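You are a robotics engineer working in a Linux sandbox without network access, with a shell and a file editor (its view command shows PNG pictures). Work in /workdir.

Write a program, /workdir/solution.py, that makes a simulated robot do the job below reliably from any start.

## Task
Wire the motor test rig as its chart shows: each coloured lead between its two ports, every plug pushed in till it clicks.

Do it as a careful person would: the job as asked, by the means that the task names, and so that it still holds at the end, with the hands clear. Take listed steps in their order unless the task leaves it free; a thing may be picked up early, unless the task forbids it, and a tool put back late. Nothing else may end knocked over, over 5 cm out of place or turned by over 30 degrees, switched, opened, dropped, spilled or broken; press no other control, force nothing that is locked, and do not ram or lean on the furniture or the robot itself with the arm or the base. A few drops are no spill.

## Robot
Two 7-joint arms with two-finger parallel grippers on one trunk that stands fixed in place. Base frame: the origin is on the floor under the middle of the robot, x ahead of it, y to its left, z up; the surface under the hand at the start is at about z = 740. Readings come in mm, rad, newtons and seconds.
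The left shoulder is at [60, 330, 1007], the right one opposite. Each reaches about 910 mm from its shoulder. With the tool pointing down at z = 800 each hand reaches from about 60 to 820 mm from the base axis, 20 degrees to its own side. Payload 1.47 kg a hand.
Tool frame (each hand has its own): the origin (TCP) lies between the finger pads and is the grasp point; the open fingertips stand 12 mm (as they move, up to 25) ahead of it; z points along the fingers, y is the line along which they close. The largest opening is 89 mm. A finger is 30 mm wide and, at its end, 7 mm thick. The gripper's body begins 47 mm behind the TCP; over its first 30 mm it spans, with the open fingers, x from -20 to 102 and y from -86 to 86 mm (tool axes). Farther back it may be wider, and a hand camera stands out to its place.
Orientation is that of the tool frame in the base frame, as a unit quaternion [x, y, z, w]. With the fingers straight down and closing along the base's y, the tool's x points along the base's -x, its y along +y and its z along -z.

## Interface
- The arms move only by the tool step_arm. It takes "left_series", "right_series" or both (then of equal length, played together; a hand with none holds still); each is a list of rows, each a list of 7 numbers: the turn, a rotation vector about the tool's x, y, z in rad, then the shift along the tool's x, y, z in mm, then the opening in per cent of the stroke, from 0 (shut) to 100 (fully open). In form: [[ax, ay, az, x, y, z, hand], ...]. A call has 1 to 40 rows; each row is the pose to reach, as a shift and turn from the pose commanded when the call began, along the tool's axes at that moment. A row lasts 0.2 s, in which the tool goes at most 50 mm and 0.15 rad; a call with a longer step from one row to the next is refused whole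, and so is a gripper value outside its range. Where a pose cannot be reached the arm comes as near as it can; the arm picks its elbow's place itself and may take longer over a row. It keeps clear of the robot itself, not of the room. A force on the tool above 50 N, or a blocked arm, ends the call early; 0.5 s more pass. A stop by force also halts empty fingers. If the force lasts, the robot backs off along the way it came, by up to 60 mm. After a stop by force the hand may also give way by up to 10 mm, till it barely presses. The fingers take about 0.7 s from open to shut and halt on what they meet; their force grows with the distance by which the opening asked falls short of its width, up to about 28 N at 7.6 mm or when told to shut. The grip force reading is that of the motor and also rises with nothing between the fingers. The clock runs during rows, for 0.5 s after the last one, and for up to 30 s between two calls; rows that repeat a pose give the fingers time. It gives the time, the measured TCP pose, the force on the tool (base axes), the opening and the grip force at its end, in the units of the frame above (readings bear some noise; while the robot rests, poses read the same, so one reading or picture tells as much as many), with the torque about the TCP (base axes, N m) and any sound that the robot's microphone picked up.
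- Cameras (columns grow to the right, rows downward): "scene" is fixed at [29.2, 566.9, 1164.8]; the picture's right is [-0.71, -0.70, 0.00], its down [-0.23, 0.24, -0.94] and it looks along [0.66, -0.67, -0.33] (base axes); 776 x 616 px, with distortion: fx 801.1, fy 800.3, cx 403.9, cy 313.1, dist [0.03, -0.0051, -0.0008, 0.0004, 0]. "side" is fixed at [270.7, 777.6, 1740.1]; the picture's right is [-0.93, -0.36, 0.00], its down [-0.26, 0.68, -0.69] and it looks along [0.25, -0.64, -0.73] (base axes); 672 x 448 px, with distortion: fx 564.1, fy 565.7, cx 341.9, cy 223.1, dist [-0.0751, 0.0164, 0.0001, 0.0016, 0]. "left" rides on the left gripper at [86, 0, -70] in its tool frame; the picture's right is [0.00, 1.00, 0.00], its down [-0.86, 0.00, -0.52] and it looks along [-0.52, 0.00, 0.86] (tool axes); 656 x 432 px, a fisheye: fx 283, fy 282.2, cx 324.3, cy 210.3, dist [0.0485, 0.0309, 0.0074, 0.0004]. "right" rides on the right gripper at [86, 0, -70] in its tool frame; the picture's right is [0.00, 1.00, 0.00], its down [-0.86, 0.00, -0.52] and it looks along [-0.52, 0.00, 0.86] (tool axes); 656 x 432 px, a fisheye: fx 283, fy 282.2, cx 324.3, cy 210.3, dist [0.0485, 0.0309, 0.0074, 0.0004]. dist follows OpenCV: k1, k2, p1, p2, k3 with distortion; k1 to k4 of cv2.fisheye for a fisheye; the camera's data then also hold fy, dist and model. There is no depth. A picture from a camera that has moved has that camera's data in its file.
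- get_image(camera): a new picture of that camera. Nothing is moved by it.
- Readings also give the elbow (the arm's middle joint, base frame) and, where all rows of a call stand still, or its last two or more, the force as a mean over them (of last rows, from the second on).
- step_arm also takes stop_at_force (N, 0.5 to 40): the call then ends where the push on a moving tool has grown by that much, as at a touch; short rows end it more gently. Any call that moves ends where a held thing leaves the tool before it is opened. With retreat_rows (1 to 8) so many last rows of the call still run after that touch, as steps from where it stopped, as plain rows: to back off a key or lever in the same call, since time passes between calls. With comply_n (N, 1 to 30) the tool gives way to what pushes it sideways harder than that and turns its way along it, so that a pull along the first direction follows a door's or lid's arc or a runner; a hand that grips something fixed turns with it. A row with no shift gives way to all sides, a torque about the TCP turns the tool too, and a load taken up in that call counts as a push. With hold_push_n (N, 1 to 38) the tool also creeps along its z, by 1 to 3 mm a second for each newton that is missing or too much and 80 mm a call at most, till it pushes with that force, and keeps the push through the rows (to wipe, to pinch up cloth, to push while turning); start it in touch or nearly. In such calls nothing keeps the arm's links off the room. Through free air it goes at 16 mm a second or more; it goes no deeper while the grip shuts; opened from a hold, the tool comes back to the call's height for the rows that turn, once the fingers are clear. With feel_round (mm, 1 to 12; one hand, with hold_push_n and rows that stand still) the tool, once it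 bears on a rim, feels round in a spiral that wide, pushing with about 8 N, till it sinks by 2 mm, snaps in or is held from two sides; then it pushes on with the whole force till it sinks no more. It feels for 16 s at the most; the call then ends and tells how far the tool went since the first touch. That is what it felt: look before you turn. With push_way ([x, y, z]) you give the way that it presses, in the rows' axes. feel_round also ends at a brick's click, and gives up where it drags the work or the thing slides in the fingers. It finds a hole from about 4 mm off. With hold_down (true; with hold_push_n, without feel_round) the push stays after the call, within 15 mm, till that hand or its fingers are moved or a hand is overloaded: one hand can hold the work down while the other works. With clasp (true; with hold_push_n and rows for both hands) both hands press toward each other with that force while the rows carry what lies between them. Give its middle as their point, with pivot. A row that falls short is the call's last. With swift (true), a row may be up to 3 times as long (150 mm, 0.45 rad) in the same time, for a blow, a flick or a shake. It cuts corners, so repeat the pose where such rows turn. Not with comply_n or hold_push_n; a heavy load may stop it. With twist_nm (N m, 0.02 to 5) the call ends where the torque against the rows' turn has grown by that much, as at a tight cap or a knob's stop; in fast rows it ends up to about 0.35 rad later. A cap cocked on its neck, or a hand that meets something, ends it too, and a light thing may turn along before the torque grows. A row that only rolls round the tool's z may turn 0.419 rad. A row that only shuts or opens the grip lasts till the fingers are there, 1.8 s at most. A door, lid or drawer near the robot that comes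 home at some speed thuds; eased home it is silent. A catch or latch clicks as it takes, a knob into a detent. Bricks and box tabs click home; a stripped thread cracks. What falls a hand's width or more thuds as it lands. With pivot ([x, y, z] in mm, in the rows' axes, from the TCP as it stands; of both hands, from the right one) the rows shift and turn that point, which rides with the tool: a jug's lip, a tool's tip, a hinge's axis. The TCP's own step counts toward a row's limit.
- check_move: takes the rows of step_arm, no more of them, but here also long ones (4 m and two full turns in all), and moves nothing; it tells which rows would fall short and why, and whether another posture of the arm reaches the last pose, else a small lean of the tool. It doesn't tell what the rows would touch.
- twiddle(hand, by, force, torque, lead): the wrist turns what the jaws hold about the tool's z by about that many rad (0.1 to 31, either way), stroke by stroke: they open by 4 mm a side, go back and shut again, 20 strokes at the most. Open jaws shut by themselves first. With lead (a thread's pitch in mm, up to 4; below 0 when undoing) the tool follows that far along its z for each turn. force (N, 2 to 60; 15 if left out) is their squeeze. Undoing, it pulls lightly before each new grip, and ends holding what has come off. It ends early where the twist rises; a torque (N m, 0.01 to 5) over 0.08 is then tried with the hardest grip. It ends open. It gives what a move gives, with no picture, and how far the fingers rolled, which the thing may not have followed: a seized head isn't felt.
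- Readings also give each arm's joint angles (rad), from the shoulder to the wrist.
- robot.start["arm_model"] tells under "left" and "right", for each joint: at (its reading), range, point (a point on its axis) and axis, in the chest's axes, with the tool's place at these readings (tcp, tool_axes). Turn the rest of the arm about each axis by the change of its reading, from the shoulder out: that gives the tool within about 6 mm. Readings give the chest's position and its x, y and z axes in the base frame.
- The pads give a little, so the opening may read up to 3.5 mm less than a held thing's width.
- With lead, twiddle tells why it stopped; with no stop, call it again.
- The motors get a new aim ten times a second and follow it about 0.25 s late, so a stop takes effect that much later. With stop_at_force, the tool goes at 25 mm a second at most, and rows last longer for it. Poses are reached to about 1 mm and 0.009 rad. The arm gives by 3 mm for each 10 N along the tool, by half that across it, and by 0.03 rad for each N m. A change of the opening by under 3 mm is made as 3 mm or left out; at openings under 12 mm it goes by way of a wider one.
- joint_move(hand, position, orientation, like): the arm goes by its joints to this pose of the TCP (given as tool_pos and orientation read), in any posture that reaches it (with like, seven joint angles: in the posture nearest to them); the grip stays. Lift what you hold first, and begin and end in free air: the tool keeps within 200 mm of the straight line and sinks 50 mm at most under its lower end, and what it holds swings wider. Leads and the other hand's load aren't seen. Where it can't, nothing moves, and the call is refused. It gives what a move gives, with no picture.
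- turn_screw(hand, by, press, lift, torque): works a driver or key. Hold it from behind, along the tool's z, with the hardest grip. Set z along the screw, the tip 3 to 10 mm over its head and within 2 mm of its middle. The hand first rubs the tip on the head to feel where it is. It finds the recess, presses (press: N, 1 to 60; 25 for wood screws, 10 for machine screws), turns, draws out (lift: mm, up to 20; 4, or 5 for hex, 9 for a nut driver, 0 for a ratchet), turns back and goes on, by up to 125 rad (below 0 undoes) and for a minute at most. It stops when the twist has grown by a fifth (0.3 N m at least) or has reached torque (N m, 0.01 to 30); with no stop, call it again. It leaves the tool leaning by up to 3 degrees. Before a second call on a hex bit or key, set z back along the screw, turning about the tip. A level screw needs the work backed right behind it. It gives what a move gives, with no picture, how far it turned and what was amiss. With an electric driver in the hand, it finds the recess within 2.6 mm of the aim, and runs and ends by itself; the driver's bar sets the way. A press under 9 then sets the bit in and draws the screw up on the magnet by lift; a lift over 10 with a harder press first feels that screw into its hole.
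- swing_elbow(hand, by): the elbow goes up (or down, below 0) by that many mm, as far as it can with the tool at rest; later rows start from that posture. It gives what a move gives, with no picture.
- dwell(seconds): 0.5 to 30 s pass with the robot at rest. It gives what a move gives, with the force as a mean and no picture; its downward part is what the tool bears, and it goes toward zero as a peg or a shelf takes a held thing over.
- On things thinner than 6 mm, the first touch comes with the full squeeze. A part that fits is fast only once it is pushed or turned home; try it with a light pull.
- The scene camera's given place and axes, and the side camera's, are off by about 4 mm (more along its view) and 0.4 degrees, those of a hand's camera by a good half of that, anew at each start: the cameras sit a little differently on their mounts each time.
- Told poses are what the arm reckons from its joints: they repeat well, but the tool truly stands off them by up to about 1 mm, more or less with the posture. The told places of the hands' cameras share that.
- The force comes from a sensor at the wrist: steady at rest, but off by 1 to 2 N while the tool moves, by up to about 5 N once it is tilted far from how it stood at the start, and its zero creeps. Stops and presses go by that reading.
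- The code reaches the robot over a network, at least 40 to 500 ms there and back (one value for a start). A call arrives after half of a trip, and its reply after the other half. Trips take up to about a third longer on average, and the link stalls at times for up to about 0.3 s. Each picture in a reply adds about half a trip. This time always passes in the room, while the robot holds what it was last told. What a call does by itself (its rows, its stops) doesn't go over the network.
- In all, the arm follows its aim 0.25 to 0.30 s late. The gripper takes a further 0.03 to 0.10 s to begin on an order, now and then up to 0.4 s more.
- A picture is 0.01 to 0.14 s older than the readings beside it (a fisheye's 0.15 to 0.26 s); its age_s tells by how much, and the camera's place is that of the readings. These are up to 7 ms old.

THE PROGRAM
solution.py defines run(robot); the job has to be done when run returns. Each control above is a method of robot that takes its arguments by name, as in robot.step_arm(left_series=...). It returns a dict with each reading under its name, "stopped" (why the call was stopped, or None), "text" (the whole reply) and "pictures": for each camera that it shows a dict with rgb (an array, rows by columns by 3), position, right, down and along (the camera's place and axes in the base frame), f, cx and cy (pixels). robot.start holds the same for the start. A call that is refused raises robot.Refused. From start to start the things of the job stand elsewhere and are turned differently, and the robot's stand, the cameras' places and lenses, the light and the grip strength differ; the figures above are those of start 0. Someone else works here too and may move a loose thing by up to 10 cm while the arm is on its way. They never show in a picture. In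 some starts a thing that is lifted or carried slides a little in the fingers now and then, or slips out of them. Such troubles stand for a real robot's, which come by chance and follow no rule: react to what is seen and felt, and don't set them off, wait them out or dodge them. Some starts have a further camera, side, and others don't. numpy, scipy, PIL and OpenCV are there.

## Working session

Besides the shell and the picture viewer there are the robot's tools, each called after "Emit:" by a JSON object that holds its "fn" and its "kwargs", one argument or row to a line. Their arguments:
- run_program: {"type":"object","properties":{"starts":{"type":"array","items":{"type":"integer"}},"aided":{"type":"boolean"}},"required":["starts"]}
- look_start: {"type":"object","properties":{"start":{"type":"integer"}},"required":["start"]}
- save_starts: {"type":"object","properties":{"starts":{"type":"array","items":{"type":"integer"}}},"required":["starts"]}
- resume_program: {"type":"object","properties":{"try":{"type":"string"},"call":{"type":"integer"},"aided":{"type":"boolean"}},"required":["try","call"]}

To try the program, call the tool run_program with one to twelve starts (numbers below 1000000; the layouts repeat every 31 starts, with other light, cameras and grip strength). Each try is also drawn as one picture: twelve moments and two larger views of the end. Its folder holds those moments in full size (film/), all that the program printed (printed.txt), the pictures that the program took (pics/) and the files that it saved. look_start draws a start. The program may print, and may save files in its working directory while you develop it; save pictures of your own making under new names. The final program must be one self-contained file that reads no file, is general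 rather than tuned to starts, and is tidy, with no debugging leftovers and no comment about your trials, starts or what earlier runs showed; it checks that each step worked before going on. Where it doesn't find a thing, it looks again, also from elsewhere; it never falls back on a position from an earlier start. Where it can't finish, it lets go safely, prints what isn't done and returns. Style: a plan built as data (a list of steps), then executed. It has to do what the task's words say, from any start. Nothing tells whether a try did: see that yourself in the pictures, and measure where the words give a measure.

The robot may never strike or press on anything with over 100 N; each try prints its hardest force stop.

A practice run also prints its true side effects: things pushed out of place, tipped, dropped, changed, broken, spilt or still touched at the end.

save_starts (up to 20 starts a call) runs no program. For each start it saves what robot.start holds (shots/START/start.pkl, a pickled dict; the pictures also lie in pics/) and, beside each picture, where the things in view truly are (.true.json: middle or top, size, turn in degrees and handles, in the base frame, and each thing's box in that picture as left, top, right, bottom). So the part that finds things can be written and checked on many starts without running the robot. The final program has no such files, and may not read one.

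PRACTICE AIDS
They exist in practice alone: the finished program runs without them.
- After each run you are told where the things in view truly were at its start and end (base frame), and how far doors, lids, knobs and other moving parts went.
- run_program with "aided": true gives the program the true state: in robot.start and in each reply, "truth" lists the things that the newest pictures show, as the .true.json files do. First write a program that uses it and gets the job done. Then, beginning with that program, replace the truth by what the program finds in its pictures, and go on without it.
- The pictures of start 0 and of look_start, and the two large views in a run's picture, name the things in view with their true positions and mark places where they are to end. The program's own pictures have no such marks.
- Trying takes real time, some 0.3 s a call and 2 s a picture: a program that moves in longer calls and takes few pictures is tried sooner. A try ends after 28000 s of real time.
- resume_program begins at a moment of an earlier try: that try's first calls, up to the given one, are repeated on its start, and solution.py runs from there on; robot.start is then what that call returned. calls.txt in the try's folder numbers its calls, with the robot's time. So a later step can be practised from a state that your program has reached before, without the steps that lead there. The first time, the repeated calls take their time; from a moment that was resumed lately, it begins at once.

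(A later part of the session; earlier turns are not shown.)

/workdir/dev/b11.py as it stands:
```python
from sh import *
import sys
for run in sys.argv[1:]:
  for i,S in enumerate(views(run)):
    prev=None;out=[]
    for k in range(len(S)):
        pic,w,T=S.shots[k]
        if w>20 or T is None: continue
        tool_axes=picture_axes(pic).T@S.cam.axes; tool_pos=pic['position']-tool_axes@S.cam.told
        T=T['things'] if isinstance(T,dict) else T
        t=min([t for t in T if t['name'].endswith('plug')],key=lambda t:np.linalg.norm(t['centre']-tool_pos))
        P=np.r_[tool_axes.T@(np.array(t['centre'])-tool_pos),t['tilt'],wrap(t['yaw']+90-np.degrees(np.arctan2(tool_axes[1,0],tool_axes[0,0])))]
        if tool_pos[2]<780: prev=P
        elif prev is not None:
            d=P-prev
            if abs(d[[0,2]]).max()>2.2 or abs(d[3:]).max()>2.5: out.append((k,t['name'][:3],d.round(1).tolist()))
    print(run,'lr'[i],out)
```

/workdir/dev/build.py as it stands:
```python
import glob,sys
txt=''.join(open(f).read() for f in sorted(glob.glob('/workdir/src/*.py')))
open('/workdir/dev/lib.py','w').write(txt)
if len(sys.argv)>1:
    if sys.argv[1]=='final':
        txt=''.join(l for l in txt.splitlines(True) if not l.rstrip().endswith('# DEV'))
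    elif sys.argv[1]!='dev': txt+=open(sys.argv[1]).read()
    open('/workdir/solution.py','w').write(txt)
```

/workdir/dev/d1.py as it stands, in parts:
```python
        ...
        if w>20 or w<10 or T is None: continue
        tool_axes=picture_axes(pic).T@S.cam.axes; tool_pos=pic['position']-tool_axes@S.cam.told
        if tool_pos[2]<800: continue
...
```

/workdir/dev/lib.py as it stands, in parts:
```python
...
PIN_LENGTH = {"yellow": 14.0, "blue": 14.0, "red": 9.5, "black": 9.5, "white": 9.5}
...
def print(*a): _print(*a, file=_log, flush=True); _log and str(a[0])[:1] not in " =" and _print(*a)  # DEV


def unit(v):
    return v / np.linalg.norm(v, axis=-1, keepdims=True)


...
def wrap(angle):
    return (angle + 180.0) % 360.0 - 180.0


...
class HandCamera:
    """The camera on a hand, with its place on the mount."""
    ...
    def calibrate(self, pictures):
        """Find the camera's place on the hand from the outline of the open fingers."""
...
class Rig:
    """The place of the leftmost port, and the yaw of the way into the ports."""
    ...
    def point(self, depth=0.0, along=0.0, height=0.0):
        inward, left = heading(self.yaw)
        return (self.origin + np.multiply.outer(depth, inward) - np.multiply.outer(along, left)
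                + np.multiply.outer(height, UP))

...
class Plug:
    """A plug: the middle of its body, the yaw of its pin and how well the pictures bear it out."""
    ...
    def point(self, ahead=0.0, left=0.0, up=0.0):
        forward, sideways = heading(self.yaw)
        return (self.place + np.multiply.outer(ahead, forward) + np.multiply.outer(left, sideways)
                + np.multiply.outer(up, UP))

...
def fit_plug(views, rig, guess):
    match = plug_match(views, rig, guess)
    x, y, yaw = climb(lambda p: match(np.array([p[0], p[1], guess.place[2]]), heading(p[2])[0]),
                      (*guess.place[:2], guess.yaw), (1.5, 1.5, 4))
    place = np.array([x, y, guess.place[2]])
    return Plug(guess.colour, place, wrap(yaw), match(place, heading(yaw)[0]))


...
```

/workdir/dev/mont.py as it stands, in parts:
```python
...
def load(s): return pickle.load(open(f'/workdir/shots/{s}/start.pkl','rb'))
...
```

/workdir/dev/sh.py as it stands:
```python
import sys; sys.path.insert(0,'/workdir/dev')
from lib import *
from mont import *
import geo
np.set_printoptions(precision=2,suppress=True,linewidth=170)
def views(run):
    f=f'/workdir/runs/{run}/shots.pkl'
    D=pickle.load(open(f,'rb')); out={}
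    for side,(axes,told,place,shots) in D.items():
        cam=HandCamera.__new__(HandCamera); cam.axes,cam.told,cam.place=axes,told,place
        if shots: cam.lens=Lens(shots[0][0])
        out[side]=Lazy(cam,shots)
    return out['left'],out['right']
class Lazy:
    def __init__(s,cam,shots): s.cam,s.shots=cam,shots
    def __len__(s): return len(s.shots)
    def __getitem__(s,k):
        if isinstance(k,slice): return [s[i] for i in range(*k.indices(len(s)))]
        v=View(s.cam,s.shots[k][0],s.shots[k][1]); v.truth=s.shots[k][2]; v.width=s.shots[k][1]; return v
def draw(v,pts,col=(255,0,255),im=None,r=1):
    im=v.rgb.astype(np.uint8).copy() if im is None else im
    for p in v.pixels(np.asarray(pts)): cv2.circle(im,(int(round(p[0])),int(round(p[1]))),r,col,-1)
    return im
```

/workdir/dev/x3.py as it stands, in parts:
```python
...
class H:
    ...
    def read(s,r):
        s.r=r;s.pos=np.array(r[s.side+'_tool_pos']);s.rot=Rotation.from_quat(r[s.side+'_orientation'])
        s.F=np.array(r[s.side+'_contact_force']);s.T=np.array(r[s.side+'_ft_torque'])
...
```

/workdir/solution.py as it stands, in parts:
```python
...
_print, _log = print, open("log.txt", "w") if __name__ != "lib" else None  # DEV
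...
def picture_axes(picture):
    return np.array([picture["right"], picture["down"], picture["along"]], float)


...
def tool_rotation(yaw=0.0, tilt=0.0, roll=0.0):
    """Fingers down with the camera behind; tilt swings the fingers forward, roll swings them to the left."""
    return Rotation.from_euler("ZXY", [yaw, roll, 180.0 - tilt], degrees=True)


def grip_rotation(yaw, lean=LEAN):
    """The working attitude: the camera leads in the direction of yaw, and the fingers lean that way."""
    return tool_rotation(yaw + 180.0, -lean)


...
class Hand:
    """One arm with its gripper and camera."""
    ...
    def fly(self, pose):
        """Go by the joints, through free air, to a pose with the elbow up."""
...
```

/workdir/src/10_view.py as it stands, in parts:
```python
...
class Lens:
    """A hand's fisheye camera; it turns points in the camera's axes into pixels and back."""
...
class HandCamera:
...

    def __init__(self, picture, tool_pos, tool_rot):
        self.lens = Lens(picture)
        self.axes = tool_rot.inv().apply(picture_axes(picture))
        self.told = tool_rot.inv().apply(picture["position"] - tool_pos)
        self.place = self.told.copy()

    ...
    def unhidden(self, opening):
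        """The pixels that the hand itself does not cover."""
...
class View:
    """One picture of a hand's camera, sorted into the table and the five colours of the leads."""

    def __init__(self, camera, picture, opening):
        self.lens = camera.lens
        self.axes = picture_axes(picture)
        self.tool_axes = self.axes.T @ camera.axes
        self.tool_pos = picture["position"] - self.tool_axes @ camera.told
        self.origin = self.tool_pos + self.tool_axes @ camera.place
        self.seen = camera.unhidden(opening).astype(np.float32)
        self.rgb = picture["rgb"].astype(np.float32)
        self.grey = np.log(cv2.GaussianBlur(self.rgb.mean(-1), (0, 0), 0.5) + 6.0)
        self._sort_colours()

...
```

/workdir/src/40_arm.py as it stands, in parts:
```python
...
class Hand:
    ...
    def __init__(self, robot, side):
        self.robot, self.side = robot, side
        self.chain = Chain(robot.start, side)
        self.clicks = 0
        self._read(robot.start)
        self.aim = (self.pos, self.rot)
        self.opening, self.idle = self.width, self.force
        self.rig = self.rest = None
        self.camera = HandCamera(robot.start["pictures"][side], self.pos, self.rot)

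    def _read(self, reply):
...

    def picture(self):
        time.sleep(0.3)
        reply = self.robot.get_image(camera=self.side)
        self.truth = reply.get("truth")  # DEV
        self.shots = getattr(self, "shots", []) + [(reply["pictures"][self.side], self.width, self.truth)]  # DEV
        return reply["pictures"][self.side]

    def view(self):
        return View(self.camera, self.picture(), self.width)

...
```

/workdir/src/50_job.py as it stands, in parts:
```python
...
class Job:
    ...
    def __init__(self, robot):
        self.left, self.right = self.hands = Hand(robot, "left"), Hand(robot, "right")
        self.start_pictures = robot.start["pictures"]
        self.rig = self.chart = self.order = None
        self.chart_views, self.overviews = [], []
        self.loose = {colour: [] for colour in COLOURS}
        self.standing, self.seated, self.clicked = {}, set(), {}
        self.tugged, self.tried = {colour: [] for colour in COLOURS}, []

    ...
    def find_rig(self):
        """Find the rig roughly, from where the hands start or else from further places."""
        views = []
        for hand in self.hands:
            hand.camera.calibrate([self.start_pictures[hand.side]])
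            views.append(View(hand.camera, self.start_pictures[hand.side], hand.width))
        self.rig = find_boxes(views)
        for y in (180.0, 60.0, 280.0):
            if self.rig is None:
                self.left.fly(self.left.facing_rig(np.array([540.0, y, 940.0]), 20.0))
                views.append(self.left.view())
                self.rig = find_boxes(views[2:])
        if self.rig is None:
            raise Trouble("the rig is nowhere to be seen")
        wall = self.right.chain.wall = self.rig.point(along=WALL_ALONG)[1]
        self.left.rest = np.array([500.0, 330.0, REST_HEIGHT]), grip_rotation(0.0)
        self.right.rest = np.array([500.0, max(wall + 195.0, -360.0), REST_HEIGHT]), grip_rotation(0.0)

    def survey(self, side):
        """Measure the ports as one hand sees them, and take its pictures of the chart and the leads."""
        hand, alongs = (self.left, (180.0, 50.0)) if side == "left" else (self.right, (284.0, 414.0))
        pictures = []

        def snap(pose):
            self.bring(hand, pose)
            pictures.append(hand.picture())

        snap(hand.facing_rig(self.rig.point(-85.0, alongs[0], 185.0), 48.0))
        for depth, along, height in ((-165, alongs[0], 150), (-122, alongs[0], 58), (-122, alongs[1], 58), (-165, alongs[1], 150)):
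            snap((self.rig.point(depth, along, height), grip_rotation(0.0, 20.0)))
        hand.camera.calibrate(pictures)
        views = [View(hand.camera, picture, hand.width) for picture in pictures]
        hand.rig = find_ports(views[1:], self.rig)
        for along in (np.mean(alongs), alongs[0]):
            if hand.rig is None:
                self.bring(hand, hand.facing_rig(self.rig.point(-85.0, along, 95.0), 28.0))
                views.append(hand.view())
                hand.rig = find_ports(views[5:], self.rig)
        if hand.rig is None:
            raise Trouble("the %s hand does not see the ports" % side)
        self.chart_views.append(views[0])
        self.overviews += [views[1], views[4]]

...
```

```bash
cd /workdir/dev; cat > d4.py <<'EOF'
# true camera place from plug truth
from sh import *
import sys,lib
lib.print=lambda *a:None
for run in ('023_start21','023_start19','023_start2','023_start9','024_start23','025_start24','009_start14','009_start17','009_start25','009_start27','008_start11','008_start0'):
  for i,S in enumerate(views(run)):
    A=[];b=[]
    rig=Rig(np.array([705,205,778.]),0.)
    for k in list(range(1,min(len(S),16))):
        pic,w,T=S.shots[k]
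        if w<80 or not T: continue
        v=S[k]; T=T['things'] if isinstance(T,dict) else T
        for t in T:
            c=t['name'].split()[0]
            if not t['name'].endswith('plug') or c=='black' or t['centre'][2]>746.5 or t['tilt']<89 or abs(wrap(t['yaw']+90))>60: continue
            g=Plug(c,np.array(t['centre'],float),t['yaw']+90); g.place=g.point(-2.25*(PIN_LENGTH[c]>10))
            ray=g.place-v.origin
            if np.linalg.norm(ray)>300 or unit(ray)@v.axes[2]<0.7: continue
            p=fit_plug([v],rig,g)
            if p.match<0.6: continue
            M=np.array([[1,0,-ray[0]/ray[2]],[0,1,-ray[1]/ray[2]]])@v.tool_axes
            A.append(M); b.append((g.place-p.place)[:2])
    if len(A)<5: continue
    A=np.vstack(A); b=np.concatenate(b); d=np.linalg.lstsq(A,b,rcond=None)[0]
    print(run,'lr'[i],len(b)//2,'true-cal',d,'true-told',S.cam.place+d-S.cam.told,'res %.2f'%(A@d-b).std(),flush=True)
EOF
python d4.py
```

```text
Traceback (most recent call last):
  File "/workdir/dev/d4.py", line 25, in <module>
    print(run,'lr'[i],len(b)//2,'true-cal',d,'true-told',S.cam.place+d-S.cam.told,'res %.2f'%(A@d-b).std(),flush=True)
    ~~~~~^^^^^^^^^^^^^^^^^^^^^^^^^^^^^^^^^^^^^^^^^^^^^^^^^^^^^^^^^^^^^^^^^^^^^^^^^^^^^^^^^^^^^^^^^^^^^^^^^^^^^^^^^^^^^
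TypeError: print() got an unexpected keyword argument 'flush'
```

```bash
cd /workdir/dev; sed -i 's/,flush=True//' d4.py; sed -i 's/^lib.print=lambda/from builtins import print\nlib.print=lambda/' d4.py; python d4.py
```

```text
023_start21 l 21 true-cal [-4.69  0.12 -1.03] true-told [-3.07  0.47  4.51] res 0.36
023_start21 r 18 true-cal [-2.52  1.32 -0.26] true-told [-0.34  1.46 -4.07] res 0.52
023_start19 l 25 true-cal [-4.31 -0.58 -0.91] true-told [-4.17  0.39  4.72] res 0.33
023_start19 r 8 true-cal [-1.97  0.44 -1.45] true-told [-6.71  0.35  3.54] res 0.30
023_start2 l 26 true-cal [-1.51  3.22 -0.5 ] true-told [-3.48  2.24  1.65] res 0.52
023_start2 r 18 true-cal [-0.87  2.97  0.17] true-told [-3.72  1.79  1.01] res 0.47
023_start9 l 32 true-cal [-1.69  1.4  -0.07] true-told [-1.12  0.26  2.1 ] res 0.50
023_start9 r 9 true-cal [ 0.16  1.98 -0.98] true-told [ 0.8   1.24 -1.42] res 0.40
024_start23 l 28 true-cal [-4.2   1.06 -1.2 ] true-told [-0.52  2.24 -1.16] res 0.42
024_start23 r 5 true-cal [-3.01  1.48  0.1 ] true-told [-3.18 -0.08  1.03] res 0.15
025_start24 l 23 true-cal [-3.08  3.79 -0.87] true-told [-1.87  3.86  1.53] res 0.44
025_start24 r 18 true-cal [-2.05  3.61 -0.61] true-told [-2.05  1.81  2.09] res 0.48
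009_start14 l 34 true-cal [ 0.74  0.12 -0.82] true-told [ 0.65  2.28 -0.28] res 0.49
009_start14 r 14 true-cal [-1.88 -1.17  0.82] true-told [-0.14  0.77  3.87] res 0.76
009_start17 l 32 true-cal [-3.45  2.36 -1.47] true-told [-1.56  0.58 -1.38] res 0.46
009_start17 r 17 true-cal [-2.09  3.83 -0.16] true-told [-0.65  4.5  -0.38] res 0.41
009_start25 l 27 true-cal [ 2.49  1.45 -0.95] true-told [-0.6  -1.76  2.86] res 0.39
009_start25 r 9 true-cal [0.59 1.65 0.04] true-told [-2.26  2.36 -2.23] res 0.40
009_start27 l 31 true-cal [ 0.66 -1.94  0.17] true-told [ 1.26 -0.54 -2.56] res 0.39
009_start27 r 11 true-cal [-1.26 -1.17 -0.3 ] true-told [-1.31 -1.86 -0.09] res 0.36
008_start11 l 22 true-cal [0.58 1.17 0.79] true-told [ 1.55  3.29 -1.32] res 0.51
008_start11 r 19 true-cal [ 0.05 -1.48  0.02] true-told [ 2.71  0.35 -1.67] res 0.35
008_start0 l 26 true-cal [ 0.46 -0.57  0.34] true-told [ 1.1   0.27 -2.12] res 0.40
008_start0 r 8 true-cal [-0.24 -1.16  0.23] true-told [ 1.5  -0.57  2.26] res 0.30
```

```bash
cd /workdir/dev; cat > d5.py <<'EOF'
from sh import *
from builtins import print
for s in (21,19,2,9,23,24,14,17,25,27,11,0):
    st=load(s); out=[]
    for side in ('left','right'):
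        p=st['pictures'][side]; cam=HandCamera(p,np.array(st[side+'_tool_pos']),Rotation.from_quat(st[side+'_orientation']))
        cam.calibrate([p])
        out.append((p['f'],p['fy'],p['cx'],p['cy'],np.round(p['dist'],3).tolist(),cam.told.round(1),(cam.place-cam.told).round(1),cam.axes[2].round(3)))
    print(s,st['chest position'],np.array(st['chest axes'])[0]); print('   ',*out[0]); print('   ',*out[1])
EOF
python d5.py
```

```text
21 [-0.1, -0.0, 1007.3] [1. 0. 0.]
    283.0 282.2 324.3 210.3 [0.048, 0.031, 0.007, 0.0] [ 84.4  -0.7 -70.6] [1.3 0.6 5.5] [-0.52  0.    0.85]
    283.0 282.2 324.3 210.3 [0.048, 0.031, 0.007, 0.0] [ 84.9   0.2 -69.3] [ 2.   0.3 -3.9] [-0.52  0.    0.86]
19 [0.1, 0.1, 1007.0] [1. 0. 0.]
    283.0 282.2 324.3 210.3 [0.048, 0.031, 0.007, 0.0] [ 84.2  -0.7 -70.9] [0.4 0.8 5.2] [-0.52 -0.    0.86]
    283.0 282.2 324.3 210.3 [0.048, 0.031, 0.007, 0.0] [ 84.8   0.1 -69.2] [-4.5 -0.   4.6] [-0.52  0.    0.86]
2 [0.2, -0.1, 1007.1] [1. 0. 0.]
    283.0 282.2 324.3 210.3 [0.048, 0.031, 0.007, 0.0] [ 85.6   1.2 -70.7] [-1.8 -0.9  1.6] [-0.52 -0.    0.86]
    283.0 282.2 324.3 210.3 [0.048, 0.031, 0.007, 0.0] [ 86.4   1.  -69.4] [-2.6 -1.   0.6] [-0.52 -0.    0.86]
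9 [-0.1, 0.0, 1006.9] [1. 0. 0.]
    283.0 282.2 324.3 210.3 [0.048, 0.031, 0.007, 0.0] [ 85.5   0.9 -70.8] [ 0.9 -1.4  1.7] [-0.52  0.    0.86]
    283.0 282.2 324.3 210.3 [0.048, 0.031, 0.007, 0.0] [ 85.9   0.7 -69.4] [ 0.7 -0.7 -0.7] [-0.52 -0.    0.86]
23 [-0.1, -0.0, 1007.0] [1. 0. 0.]
    283.0 282.2 324.3 210.3 [0.048, 0.031, 0.007, 0.0] [ 84.2   0.1 -70.6] [ 3.6  1.3 -0.1] [-0.52  0.    0.86]
    283.0 282.2 324.3 210.3 [0.048, 0.031, 0.007, 0.0] [ 85.1   0.5 -69.5] [-0.2 -1.5  0.7] [-0.52 -0.    0.85]
24 [-0.1, 0.0, 1006.9] [1. 0. 0.]
    283.0 282.2 324.3 210.3 [0.048, 0.031, 0.007, 0.0] [ 84.4   1.3 -70.7] [1.2 0.  2. ] [-0.52  0.    0.86]
    283.0 282.2 324.3 210.3 [0.048, 0.031, 0.007, 0.0] [ 85.5   1.2 -69.4] [-0.1 -1.8  2.5] [-0.52  0.    0.86]
14 [0.1, 0.0, 1006.8] [1. 0. 0.]
    283.0 282.2 324.3 210.3 [0.048, 0.031, 0.007, 0.0] [ 87.1  -0.5 -70.6] [-0.4  2.3  0.8] [-0.52  0.    0.85]
    283.0 282.2 324.3 210.3 [0.048, 0.031, 0.007, 0.0] [ 86.3  -0.6 -69.7] [1.8 1.8 2.8] [-0.52 -0.    0.86]
17 [0.1, -0.0, 1006.8] [1. 0. 0.]
    283.0 282.2 324.3 210.3 [0.048, 0.031, 0.007, 0.0] [ 84.7   1.5 -70.9] [ 1.5 -1.6  0.2] [-0.52 -0.    0.86]
    283.0 282.2 324.3 210.3 [0.048, 0.031, 0.007, 0.0] [ 85.4   1.3 -69.5] [ 1.3  0.7 -0.2] [-0.52 -0.    0.85]
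25 [-0.1, -0.0, 1007.0] [1. 0. 0.]
    283.0 282.2 324.3 210.3 [0.048, 0.031, 0.007, 0.0] [ 87.6   0.4 -71. ] [-4.2 -2.9  5. ] [-0.52  0.    0.86]
    283.0 282.2 324.3 210.3 [0.048, 0.031, 0.007, 0.0] [ 87.2  -0.2 -69.3] [-2.7  0.7 -2.6] [-0.52  0.    0.86]
27 [0.1, -0.1, 1007.0] [1. 0. 0.]
    283.0 282.2 324.3 210.3 [0.048, 0.031, 0.007, 0.0] [ 86.9  -0.9 -70.8] [ 0.5  1.4 -2.6] [-0.52 -0.    0.86]
    283.0 282.2 324.3 210.3 [0.048, 0.031, 0.007, 0.0] [ 86.1  -1.1 -69.4] [-1.1 -1.3  1.2] [-0.52  0.    0.86]
11 [-0.0, -0.0, 1006.9] [1. 0. 0.]
    283.0 282.2 324.3 210.3 [0.048, 0.031, 0.007, 0.0] [ 87.4   0.2 -70.7] [-2.5  3.8  1.4] [-0.52 -0.    0.85]
    283.0 282.2 324.3 210.3 [0.048, 0.031, 0.007, 0.0] [ 86.6  -0.8 -69.3] [ 2.7  1.9 -2. ] [-0.52  0.    0.85]
0 [-0.1, -0.0, 1007.1] [1. 0. 0.]
    283.0 282.2 324.3 210.3 [0.048, 0.031, 0.007, 0.0] [ 87.2  -0.5 -71. ] [ 0.5  1.  -2.4] [-0.52 -0.    0.86]
    283.0 282.2 324.3 210.3 [0.048, 0.031, 0.007, 0.0] [ 86.2  -0.5 -69.1] [1.3 0.6 2.3] [-0.52 -0.    0.86]
```

```bash
cd /workdir; python dev/build.py dev; cat >> solution.py <<'EOF'


def run(robot):
    np.set_printoptions(precision=2, suppress=True, linewidth=170)
    for side, y in (("left", 200.0), ("right", -150.0)):
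        hand = Hand(robot, side)
        def show(reply):
            p = reply["pictures"][side]
            pos, rot = np.array(reply[side + "_tool_pos"]), Rotation.from_quat(reply[side + "_orientation"])
            nominal = np.array([[0, 1, 0], [-0.8557, 0, -0.5175], [-0.5175, 0, 0.8557]])
            turn = Rotation.from_matrix(picture_axes(p).T @ nominal @ rot.inv().as_matrix()).as_rotvec(degrees=True)
            _print(side, pos, "tool", rot.inv().apply(p["position"] - pos), "world", p["position"] - pos - rot.apply([86, 0, -70]), "turn", turn)
        show(robot.start)
        for pose in ((np.array([500.0, y, 950.0]), grip_rotation(0.0)), (np.array([600.0, y, 850.0]), grip_rotation(0.0, 20.0)), (np.array([500.0, y, 900.0]), grip_rotation(90.0 * np.sign(-y), 0.0)), (np.array([440.0, y * 1.4, 1000.0]), tool_rotation(10 * np.sign(y)))):
            try:
                hand.fly(pose)
            except Trouble as t:
                _print(t); continue
            time.sleep(0.3)
            reply = robot.get_image(camera=side)
            show(reply)
EOF
```

```text
(no output)
```

Emit:
{"fn": "run_program", "kwargs": {
  "starts": [24,21],
  "aided": true
}}

```text
start 24: the program crashed; ended at 4 s after 2 calls; force stops 0; side effects: none; picture: runs/026_start24/film.png
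truly, at the start (base frame, mm): yellow lead middle [520.0, 39.0, 743.0]; yellow plug middle [617.0, 97.0, 746.0], turned -71.0 degrees; yellow plug middle [631.0, 42.0, 746.0], turned -74.0 degrees; red lead middle [525.0, 161.0, 743.0]; red plug middle [609.0, 231.0, 746.0], turned -65.0 degrees; red plug middle [633.0, 180.0, 746.0], turned -65.0 degrees; black lead middle [445.0, -39.0, 743.0]; black plug middle [554.0, -37.0, 746.0], turned -104.0 degrees; black plug middle [541.0, -92.0, 746.0], turned -104.0 degrees; blue lead middle [485.0, -223.0, 743.0]; blue plug middle [596.0, -208.0, 746.0], turned -97.0 degrees; blue plug middle [589.0, -263.0, 746.0], turned -97.0 degrees; white lead middle [537.0, -34.0, 744.0]; white plug middle [642.0, -14.0, 746.0], turned -93.0 degrees; white plug middle [644.0, -66.0, 746.0], turned -96.0 degrees
truly, at the end (base frame, mm): yellow lead middle [520.0, 39.0, 743.0]; yellow plug middle [617.0, 97.0, 746.0], turned -71.0 degrees; yellow plug middle [631.0, 42.0, 746.0], turned -74.0 degrees; red lead middle [525.0, 161.0, 743.0]; red plug middle [609.0, 231.0, 746.0], turned -65.0 degrees; red plug middle [633.0, 180.0, 746.0], turned -65.0 degrees; black lead middle [445.0, -39.0, 743.0]; black plug middle [554.0, -37.0, 746.0], turned -104.0 degrees; black plug middle [541.0, -92.0, 746.0], turned -104.0 degrees; blue lead middle [485.0, -223.0, 743.0]; blue plug middle [596.0, -208.0, 746.0], turned -97.0 degrees; blue plug middle [589.0, -263.0, 746.0], turned -97.0 degrees; white lead middle [537.0, -34.0, 744.0]; white plug middle [642.0, -14.0, 746.0], turned -93.0 degrees; white plug middle [644.0, -66.0, 746.0], turned -96.0 degrees; saddle middle [512.0, 415.0, 769.0], turned -90.0 degrees
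left [ 365.3  140.6 1079.9] tool [ 84.4    1.27 -70.7 ] world [1.6  1.27 0.7 ] turn [ 0.1   0.05 -0.05]
Traceback (most recent call last):
  File "solution.py", line 1395, in run
    show(reply)
    ~~~~^^^^^^^
  File "solution.py", line 1383, in show
    pos, rot = np.array(reply[side + "_tool_pos"]), Rotation.from_quat(reply[side + "_orientation"])
                        ~~~~~^^^^^^^^^^^^^^^^^^^^
KeyError: 'left_tool_pos'

start 21: the program crashed; ended at 5 s after 2 calls; force stops 0; side effects: none; picture: runs/026_start21/film.png
truly, at the start (base frame, mm): yellow lead middle [496.0, 110.0, 744.0]; yellow plug middle [611.0, 134.0, 746.0], turned -86.0 degrees; yellow plug middle [595.0, 81.0, 747.0], turned -85.0 degrees; red lead middle [540.0, 271.0, 743.0]; red plug middle [649.0, 279.0, 746.0], turned -101.0 degrees; red plug middle [639.0, 224.0, 746.0], turned -101.0 degrees; black lead middle [513.0, -151.0, 743.0]; black plug middle [613.0, -105.0, 746.0], turned -80.0 degrees; black plug middle [623.0, -160.0, 746.0], turned -80.0 degrees; blue lead middle [511.0, -261.0, 743.0]; blue plug middle [608.0, -204.0, 746.0], turned -74.0 degrees; blue plug middle [623.0, -258.0, 746.0], turned -74.0 degrees; white lead middle [529.0, 34.0, 744.0]; white plug middle [633.0, 3.0, 746.0], turned -118.0 degrees; white plug middle [610.0, -40.0, 746.0], turned -123.0 degrees; saddle middle [512.0, 415.0, 769.0], turned -90.0 degrees
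truly, at the end (base frame, mm): yellow lead middle [496.0, 110.0, 744.0]; yellow plug middle [611.0, 134.0, 746.0], turned -86.0 degrees; yellow plug middle [595.0, 81.0, 747.0], turned -85.0 degrees; red lead middle [540.0, 271.0, 743.0]; red plug middle [649.0, 279.0, 746.0], turned -101.0 degrees; red plug middle [639.0, 224.0, 746.0], turned -101.0 degrees; black lead middle [513.0, -151.0, 743.0]; black plug middle [613.0, -105.0, 746.0], turned -80.0 degrees; black plug middle [623.0, -160.0, 746.0], turned -80.0 degrees; blue lead middle [511.0, -261.0, 743.0]; blue plug middle [608.0, -204.0, 746.0], turned -74.0 degrees; blue plug middle [623.0, -258.0, 746.0], turned -74.0 degrees; white lead middle [529.0, 34.0, 744.0]; white plug middle [633.0, 3.0, 746.0], turned -118.0 degrees; white plug middle [610.0, -40.0, 746.0], turned -123.0 degrees; saddle middle [512.0, 415.0, 769.0], turned -90.0 degrees
left [ 410.8  213.3 1043.6] tool [ 84.44  -0.73 -70.63] world [ 1.56 -0.73  0.63] turn [ 0.04 -0.03 -0.02]
Traceback (most recent call last):
  File "solution.py", line 1395, in run
    show(reply)
    ~~~~^^^^^^^
  File "solution.py", line 1383, in show
    pos, rot = np.array(reply[side + "_tool_pos"]), Rotation.from_quat(reply[side + "_orientation"])
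                        ~~~~~^^^^^^^^^^^^^^^^^^^^
KeyError: 'left_tool_pos'
```

```bash
cd /workdir; sed -i 's/pos, rot = np.array(reply\[side + "_tool_pos"\]), Rotation.from_quat(reply\[side + "_orientation"\])/pos, rot = hand.pos, hand.rot/' solution.py; tail -20 solution.py | head -8
```

```text
def run(robot):
    np.set_printoptions(precision=2, suppress=True, linewidth=170)
    for side, y in (("left", 200.0), ("right", -150.0)):
        hand = Hand(robot, side)
        def show(reply):
            p = reply["pictures"][side]
            pos, rot = hand.pos, hand.rot
```

Emit:
{"fn": "run_program", "kwargs": {
  "starts": [24,21],
  "aided": true
}}

```text
start 24: the program ran to its end; ended at 24 s after 16 calls; force stops 0; side effects: none; picture: runs/027_start24/film.png
truly, at the start (base frame, mm): yellow lead middle [520.0, 39.0, 743.0]; yellow plug middle [617.0, 97.0, 746.0], turned -71.0 degrees; yellow plug middle [631.0, 42.0, 746.0], turned -74.0 degrees; red lead middle [525.0, 161.0, 743.0]; red plug middle [609.0, 231.0, 746.0], turned -65.0 degrees; red plug middle [633.0, 180.0, 746.0], turned -65.0 degrees; black lead middle [445.0, -39.0, 743.0]; black plug middle [554.0, -37.0, 746.0], turned -104.0 degrees; black plug middle [541.0, -92.0, 746.0], turned -104.0 degrees; blue lead middle [485.0, -223.0, 743.0]; blue plug middle [596.0, -208.0, 746.0], turned -97.0 degrees; blue plug middle [589.0, -263.0, 746.0], turned -97.0 degrees; white lead middle [537.0, -34.0, 744.0]; white plug middle [642.0, -14.0, 746.0], turned -93.0 degrees; white plug middle [644.0, -66.0, 746.0], turned -96.0 degrees
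truly, at the end (base frame, mm): yellow lead middle [520.0, 39.0, 743.0]; yellow plug middle [617.0, 97.0, 746.0], turned -71.0 degrees; yellow plug middle [631.0, 42.0, 746.0], turned -74.0 degrees; red lead middle [525.0, 161.0, 743.0]; red plug middle [609.0, 231.0, 746.0], turned -65.0 degrees; red plug middle [633.0, 180.0, 746.0], turned -65.0 degrees; black lead middle [445.0, -39.0, 743.0]; black plug middle [554.0, -37.0, 746.0], turned -104.0 degrees; black plug middle [541.0, -92.0, 746.0], turned -104.0 degrees; blue lead middle [485.0, -223.0, 743.0]; blue plug middle [596.0, -208.0, 746.0], turned -97.0 degrees; blue plug middle [589.0, -263.0, 746.0], turned -97.0 degrees; white lead middle [537.0, -34.0, 744.0]; white plug middle [642.0, -14.0, 746.0], turned -93.0 degrees; white plug middle [644.0, -66.0, 746.0], turned -96.0 degrees; saddle middle [512.0, 415.0, 769.0], turned -90.0 degrees
left [ 365.3  140.6 1079.9] tool [ 84.4    1.27 -70.7 ] world [1.6  1.27 0.7 ] turn [ 0.1   0.05 -0.05]
left [500.1 200.4 949.6] tool [ 86.5   -0.94 -70.91] world [0.34 0.94 0.99] turn [ 0.11 -0.16 -0.07]
left [600.2 199.9 850.1] tool [ 86.55  -1.16 -70.63] world [0.3  1.16 0.79] turn [-0.06 -0.12 -0.07]
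left [499.7 200.  899.8] tool [ 84.4   -1.14 -70.58] world [1.14 1.6  0.58] turn [0.05 0.05 0.06]
left [ 439.9  280.  1000.7] tool [ 84.47   1.12 -70.29] world [1.31 1.37 0.29] turn [ 0.1  -0.02  0.01]
right [ 372.1 -121.9 1083.5] tool [ 85.5    1.17 -69.4 ] world [ 0.5   1.17 -0.6 ] turn [ 0.07 -0.01 -0.04]
right [ 500.  -150.1  950.1] tool [ 85.48  -1.55 -69.74] world [-0.46  1.55 -0.35] turn [ 0.1  -0.12  0.1 ]
right [ 599.7 -150.2  849.9] tool [ 85.4   -1.   -70.01] world [-0.57  1.   -0.19] turn [ 0.11 -0.19 -0.  ]
right [ 499.5 -149.7  899.7] tool [ 86.4   -0.   -69.64] world [-0.    0.4  -0.36] turn [ 0.16 -0.03 -0.11]
right [ 440.  -209.6 1000.3] tool [ 86.07   1.03 -68.98] world [ 0.11  1.03 -1.01] turn [ 0.08 -0.   -0.05]

start 21: the program ran to its end; ended at 26 s after 16 calls; force stops 0; side effects: none; picture: runs/027_start21/film.png
truly, at the start (base frame, mm): yellow lead middle [496.0, 110.0, 744.0]; yellow plug middle [611.0, 134.0, 746.0], turned -86.0 degrees; yellow plug middle [595.0, 81.0, 747.0], turned -85.0 degrees; red lead middle [540.0, 271.0, 743.0]; red plug middle [649.0, 279.0, 746.0], turned -101.0 degrees; red plug middle [639.0, 224.0, 746.0], turned -101.0 degrees; black lead middle [513.0, -151.0, 743.0]; black plug middle [613.0, -105.0, 746.0], turned -80.0 degrees; black plug middle [623.0, -160.0, 746.0], turned -80.0 degrees; blue lead middle [511.0, -261.0, 743.0]; blue plug middle [608.0, -204.0, 746.0], turned -74.0 degrees; blue plug middle [623.0, -258.0, 746.0], turned -74.0 degrees; white lead middle [529.0, 34.0, 744.0]; white plug middle [633.0, 3.0, 746.0], turned -118.0 degrees; white plug middle [610.0, -40.0, 746.0], turned -123.0 degrees; saddle middle [512.0, 415.0, 769.0], turned -90.0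 degrees
truly, at the end (base frame, mm): yellow lead middle [496.0, 110.0, 744.0]; yellow plug middle [611.0, 134.0, 746.0], turned -86.0 degrees; yellow plug middle [595.0, 81.0, 747.0], turned -85.0 degrees; red lead middle [540.0, 271.0, 743.0]; red plug middle [649.0, 279.0, 746.0], turned -101.0 degrees; red plug middle [639.0, 224.0, 746.0], turned -101.0 degrees; black lead middle [513.0, -151.0, 743.0]; black plug middle [613.0, -105.0, 746.0], turned -80.0 degrees; black plug middle [623.0, -160.0, 746.0], turned -80.0 degrees; blue lead middle [511.0, -261.0, 743.0]; blue plug middle [608.0, -204.0, 746.0], turned -74.0 degrees; blue plug middle [623.0, -258.0, 746.0], turned -74.0 degrees; white lead middle [529.0, 34.0, 744.0]; white plug middle [633.0, 3.0, 746.0], turned -118.0 degrees; white plug middle [610.0, -40.0, 746.0], turned -123.0 degrees; saddle middle [512.0, 415.0, 769.0], turned -90.0 degrees
left [ 410.8  213.3 1043.6] tool [ 84.44  -0.73 -70.63] world [ 1.56 -0.73  0.63] turn [ 0.04 -0.03 -0.02]
left [499.9 199.5 950. ] tool [ 87.17   0.33 -70.5 ] world [ 1.07 -0.32  0.69] turn [ 0.   -0.11 -0.33]
left [599.9 199.6 849.9] tool [ 87.05   0.66 -70.49] world [ 0.83 -0.67  0.81] turn [ 0.03 -0.13 -0.03]
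left [500.1 199.9 900.3] tool [ 86.4   -1.25 -70.3 ] world [ 1.25 -0.4   0.3 ] turn [ 0.06 -0.04 -0.08]
left [ 439.6  280.1 1000.2] tool [ 84.11  -1.54 -70.83] world [ 2.12 -1.19  0.84] turn [0.12 0.04 0.11]
right [ 418.7 -196.9 1022.8] tool [ 84.9    0.17 -69.3 ] world [ 1.1   0.17 -0.7 ] turn [ 0.06 -0.02 -0.08]
right [ 500.1 -150.   949.8] tool [ 86.18  -0.37 -69.45] world [ 0.27  0.37 -0.5 ] turn [ 0.02 -0.12  0.07]
right [ 599.7 -150.5  849.5] tool [ 86.17  -0.06 -69.83] world [ 0.21  0.06 -0.1 ] turn [ 0.07 -0.18 -0.1 ]
right [ 500.3 -150.1  900.4] tool [ 86.11   1.18 -69.44] world [ 1.18  0.1  -0.56] turn [ 0.01  0.03 -0.15]
right [ 440.2 -210.   999.9] tool [ 84.64   0.18 -69.42] world [ 1.37 -0.06 -0.59] turn [ 0.04 -0.02 -0.2 ]
```

```bash
cd /workdir; python - <<'EOF'
def edit(p,pairs):
    s=open(p).read()
    for a,b in pairs:
        assert s.count(a)==1,(p,s.count(a),a)
        s=s.replace(a,b)
    open(p,'w').write(s)
edit('src/10_view.py',[
('''    def __init__(self, picture, tool_pos, tool_rot):
''','''    def __init__(self, picture, tool_rot):
'''),
('''picture["position"] - tool_pos)''','''picture["position"] - picture["tool_pos"])'''),
('''    def __init__(self, camera, picture, opening):
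        self.lens = camera.lens
        self.axes = picture_axes(picture)
        self.tool_axes = self.axes.T @ camera.axes
        self.tool_pos = picture["position"] - self.tool_axes @ camera.told
        self.origin = self.tool_pos + self.tool_axes @ camera.place
        self.seen = camera.unhidden(opening).astype(np.float32)
''','''    def __init__(self, camera, picture):
        self.lens = camera.lens
        self.axes = picture_axes(picture)
        self.origin = picture["tool_pos"] + self.axes.T @ camera.axes @ camera.place
        self.seen = camera.unhidden(picture["opening"]).astype(np.float32)
'''),
])
edit('src/40_arm.py',[
('''        self.camera = HandCamera(robot.start["pictures"][side], self.pos, self.rot)
''','''        self.first_picture = self._own_picture(robot.start)
        self.camera = HandCamera(self.first_picture, self.rot)
'''),
('''    def picture(self):
''','''    def _own_picture(self, reply):
        return dict(reply["pictures"][self.side], tool_pos=self.pos, opening=self.width)

    def picture(self):
'''),
('''[(reply["pictures"][self.side], self.width, self.truth)]  # DEV
        return reply["pictures"][self.side]
''','''[(self._own_picture(reply), self.width, self.truth)]  # DEV
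        return self._own_picture(reply)
'''),
("View(self.camera, self.picture(), self.width)","View(self.camera, self.picture())"),
])
edit('src/50_job.py',[
('''        self.start_pictures = robot.start["pictures"]
''',''),
('''            hand.camera.calibrate([self.start_pictures[hand.side]])
            views.append(View(hand.camera, self.start_pictures[hand.side], hand.width))
''','''            hand.camera.calibrate([hand.first_picture])
            views.append(View(hand.camera, hand.first_picture))
'''),
("View(hand.camera, picture, hand.width)","View(hand.camera, picture)"),
])
edit('dev/sh.py',[
('''        if shots: cam.lens=Lens(shots[0][0])
''','''        if shots: cam.lens=Lens(shots[0][0])
        for pic,w,_ in shots:
            if 'tool_pos' not in pic:
                ta=picture_axes(pic).T@axes; nom=np.array([86.,0,-70])
                pic['tool_pos']=pic['position']-ta@nom-(told-nom)*(-1,1,-1); pic['opening']=w
'''),
("View(s.cam,s.shots[k][0],s.shots[k][1])","View(s.cam,s.shots[k][0])"),
])
edit('dev/d1.py',[("tool_pos=pic['position']-tool_axes@S.cam.told","tool_pos=pic['tool_pos']")])
edit('dev/b11.py',[("tool_pos=pic['position']-tool_axes@S.cam.told","tool_pos=pic['tool_pos']")])
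edit('dev/d4.py',[("v.tool_axes","(v.axes.T@S.cam.axes)")])
EOF
grep -n "tool_axes\|\.tool_pos" src/*.py; python dev/build.py dev; cd dev; python d1.py | head -1; python d4.py
```

```text
src/40_arm.py:47:        self.tcp, self.tool = np.array(model["tcp"]) + chest, np.array(model["tool_axes"]).T
270
023_start21 l 21 true-cal [-1.44  1.58 -0.53] true-told [0.18 1.93 5.01] res 0.36
023_start21 r 18 true-cal [-0.58  0.98  0.03] true-told [ 1.59  1.12 -3.77] res 0.52
023_start19 l 25 true-cal [-0.51  0.88 -0.34] true-told [-0.37  1.85  5.29] res 0.34
023_start19 r 8 true-cal [ 0.1   0.31 -1.15] true-told [-4.63  0.22  3.84] res 0.28
023_start2 l 26 true-cal [-0.53  0.83 -0.36] true-told [-2.5  -0.15  1.8 ] res 0.52
023_start2 r 18 true-cal [-1.84  0.89 -0.  ] true-told [-4.69 -0.29  0.84] res 0.47
023_start9 l 32 true-cal [-0.41 -0.38  0.11] true-told [ 0.17 -1.52  2.27] res 0.49
023_start9 r 9 true-cal [ 0.09  0.63 -0.98] true-told [ 0.74 -0.11 -1.42] res 0.41
024_start23 l 28 true-cal [-0.51  0.78 -0.67] true-told [ 3.17  1.97 -0.62] res 0.42
024_start23 r 5 true-cal [-1.39  0.48  0.29] true-told [-1.56 -1.08  1.22] res 0.15
025_start24 l 23 true-cal [ 0.26  1.25 -0.34] true-told [1.48 1.31 2.07] res 0.43
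025_start24 r 18 true-cal [-1.27  1.27 -0.46] true-told [-1.26 -0.53  2.24] res 0.48
009_start14 l 34 true-cal [-1.29  1.12 -1.12] true-told [-1.38  3.28 -0.58] res 0.50
009_start14 r 14 true-cal [-2.49 -0.04  0.73] true-told [-0.75  1.9   3.77] res 0.76
009_start17 l 33 true-cal [-0.6  -0.57 -1.05] true-told [ 1.28 -2.35 -0.96] res 0.46
009_start17 r 17 true-cal [-1.06  1.28  0.01] true-told [ 0.37  1.96 -0.22] res 0.41
009_start25 l 27 true-cal [-0.32  0.65 -1.35] true-told [-3.41 -2.55  2.46] res 0.40
009_start25 r 9 true-cal [-2.    1.96 -0.32] true-told [-4.85  2.67 -2.59] res 0.39
009_start27 l 31 true-cal [-0.88 -0.09 -0.03] true-told [-0.28  1.31 -2.76] res 0.40
009_start27 r 11 true-cal [-1.64  1.03 -0.35] true-told [-1.68  0.34 -0.14] res 0.36
008_start11 l 22 true-cal [-1.59  0.81  0.47] true-told [-0.62  2.93 -1.64] res 0.68
008_start11 r 19 true-cal [-1.03 -0.08 -0.11] true-told [ 1.63  1.76 -1.8 ] res 0.45
008_start0 l 26 true-cal [-1.24  0.33 -0.1 ] true-told [-0.6   1.17 -2.57] res 0.45
008_start0 r 8 true-cal [-0.9  -0.16  0.15] true-told [0.85 0.43 2.18] res 0.31Traceback (most recent call last):
  File "/workdir/dev/d1.py", line 19, in <module>
    print(len(out)); tilts=np.array([o['t']['tilt'] for o in out]); print(np.unique(tilts,return_counts=True))
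                                                                    ~~~~~^^^^^^^^^^^^^^^^^^^^^^^^^^^^^^^^^^^^^
  File "/workdir/dev/lib.py", line 62, in print
    def print(*a): _print(*a, file=_log, flush=True); _log and str(a[0])[:1] not in " =" and _print(*a)  # DEV
                   ~~~~~~^^^^^^^^^^^^^^^^^^^^^^^^^^^
BrokenPipeError: [Errno 32] Broken pipe
Exception ignored on flushing sys.stdout:
BrokenPipeError: [Errno 32] Broken pipe
```

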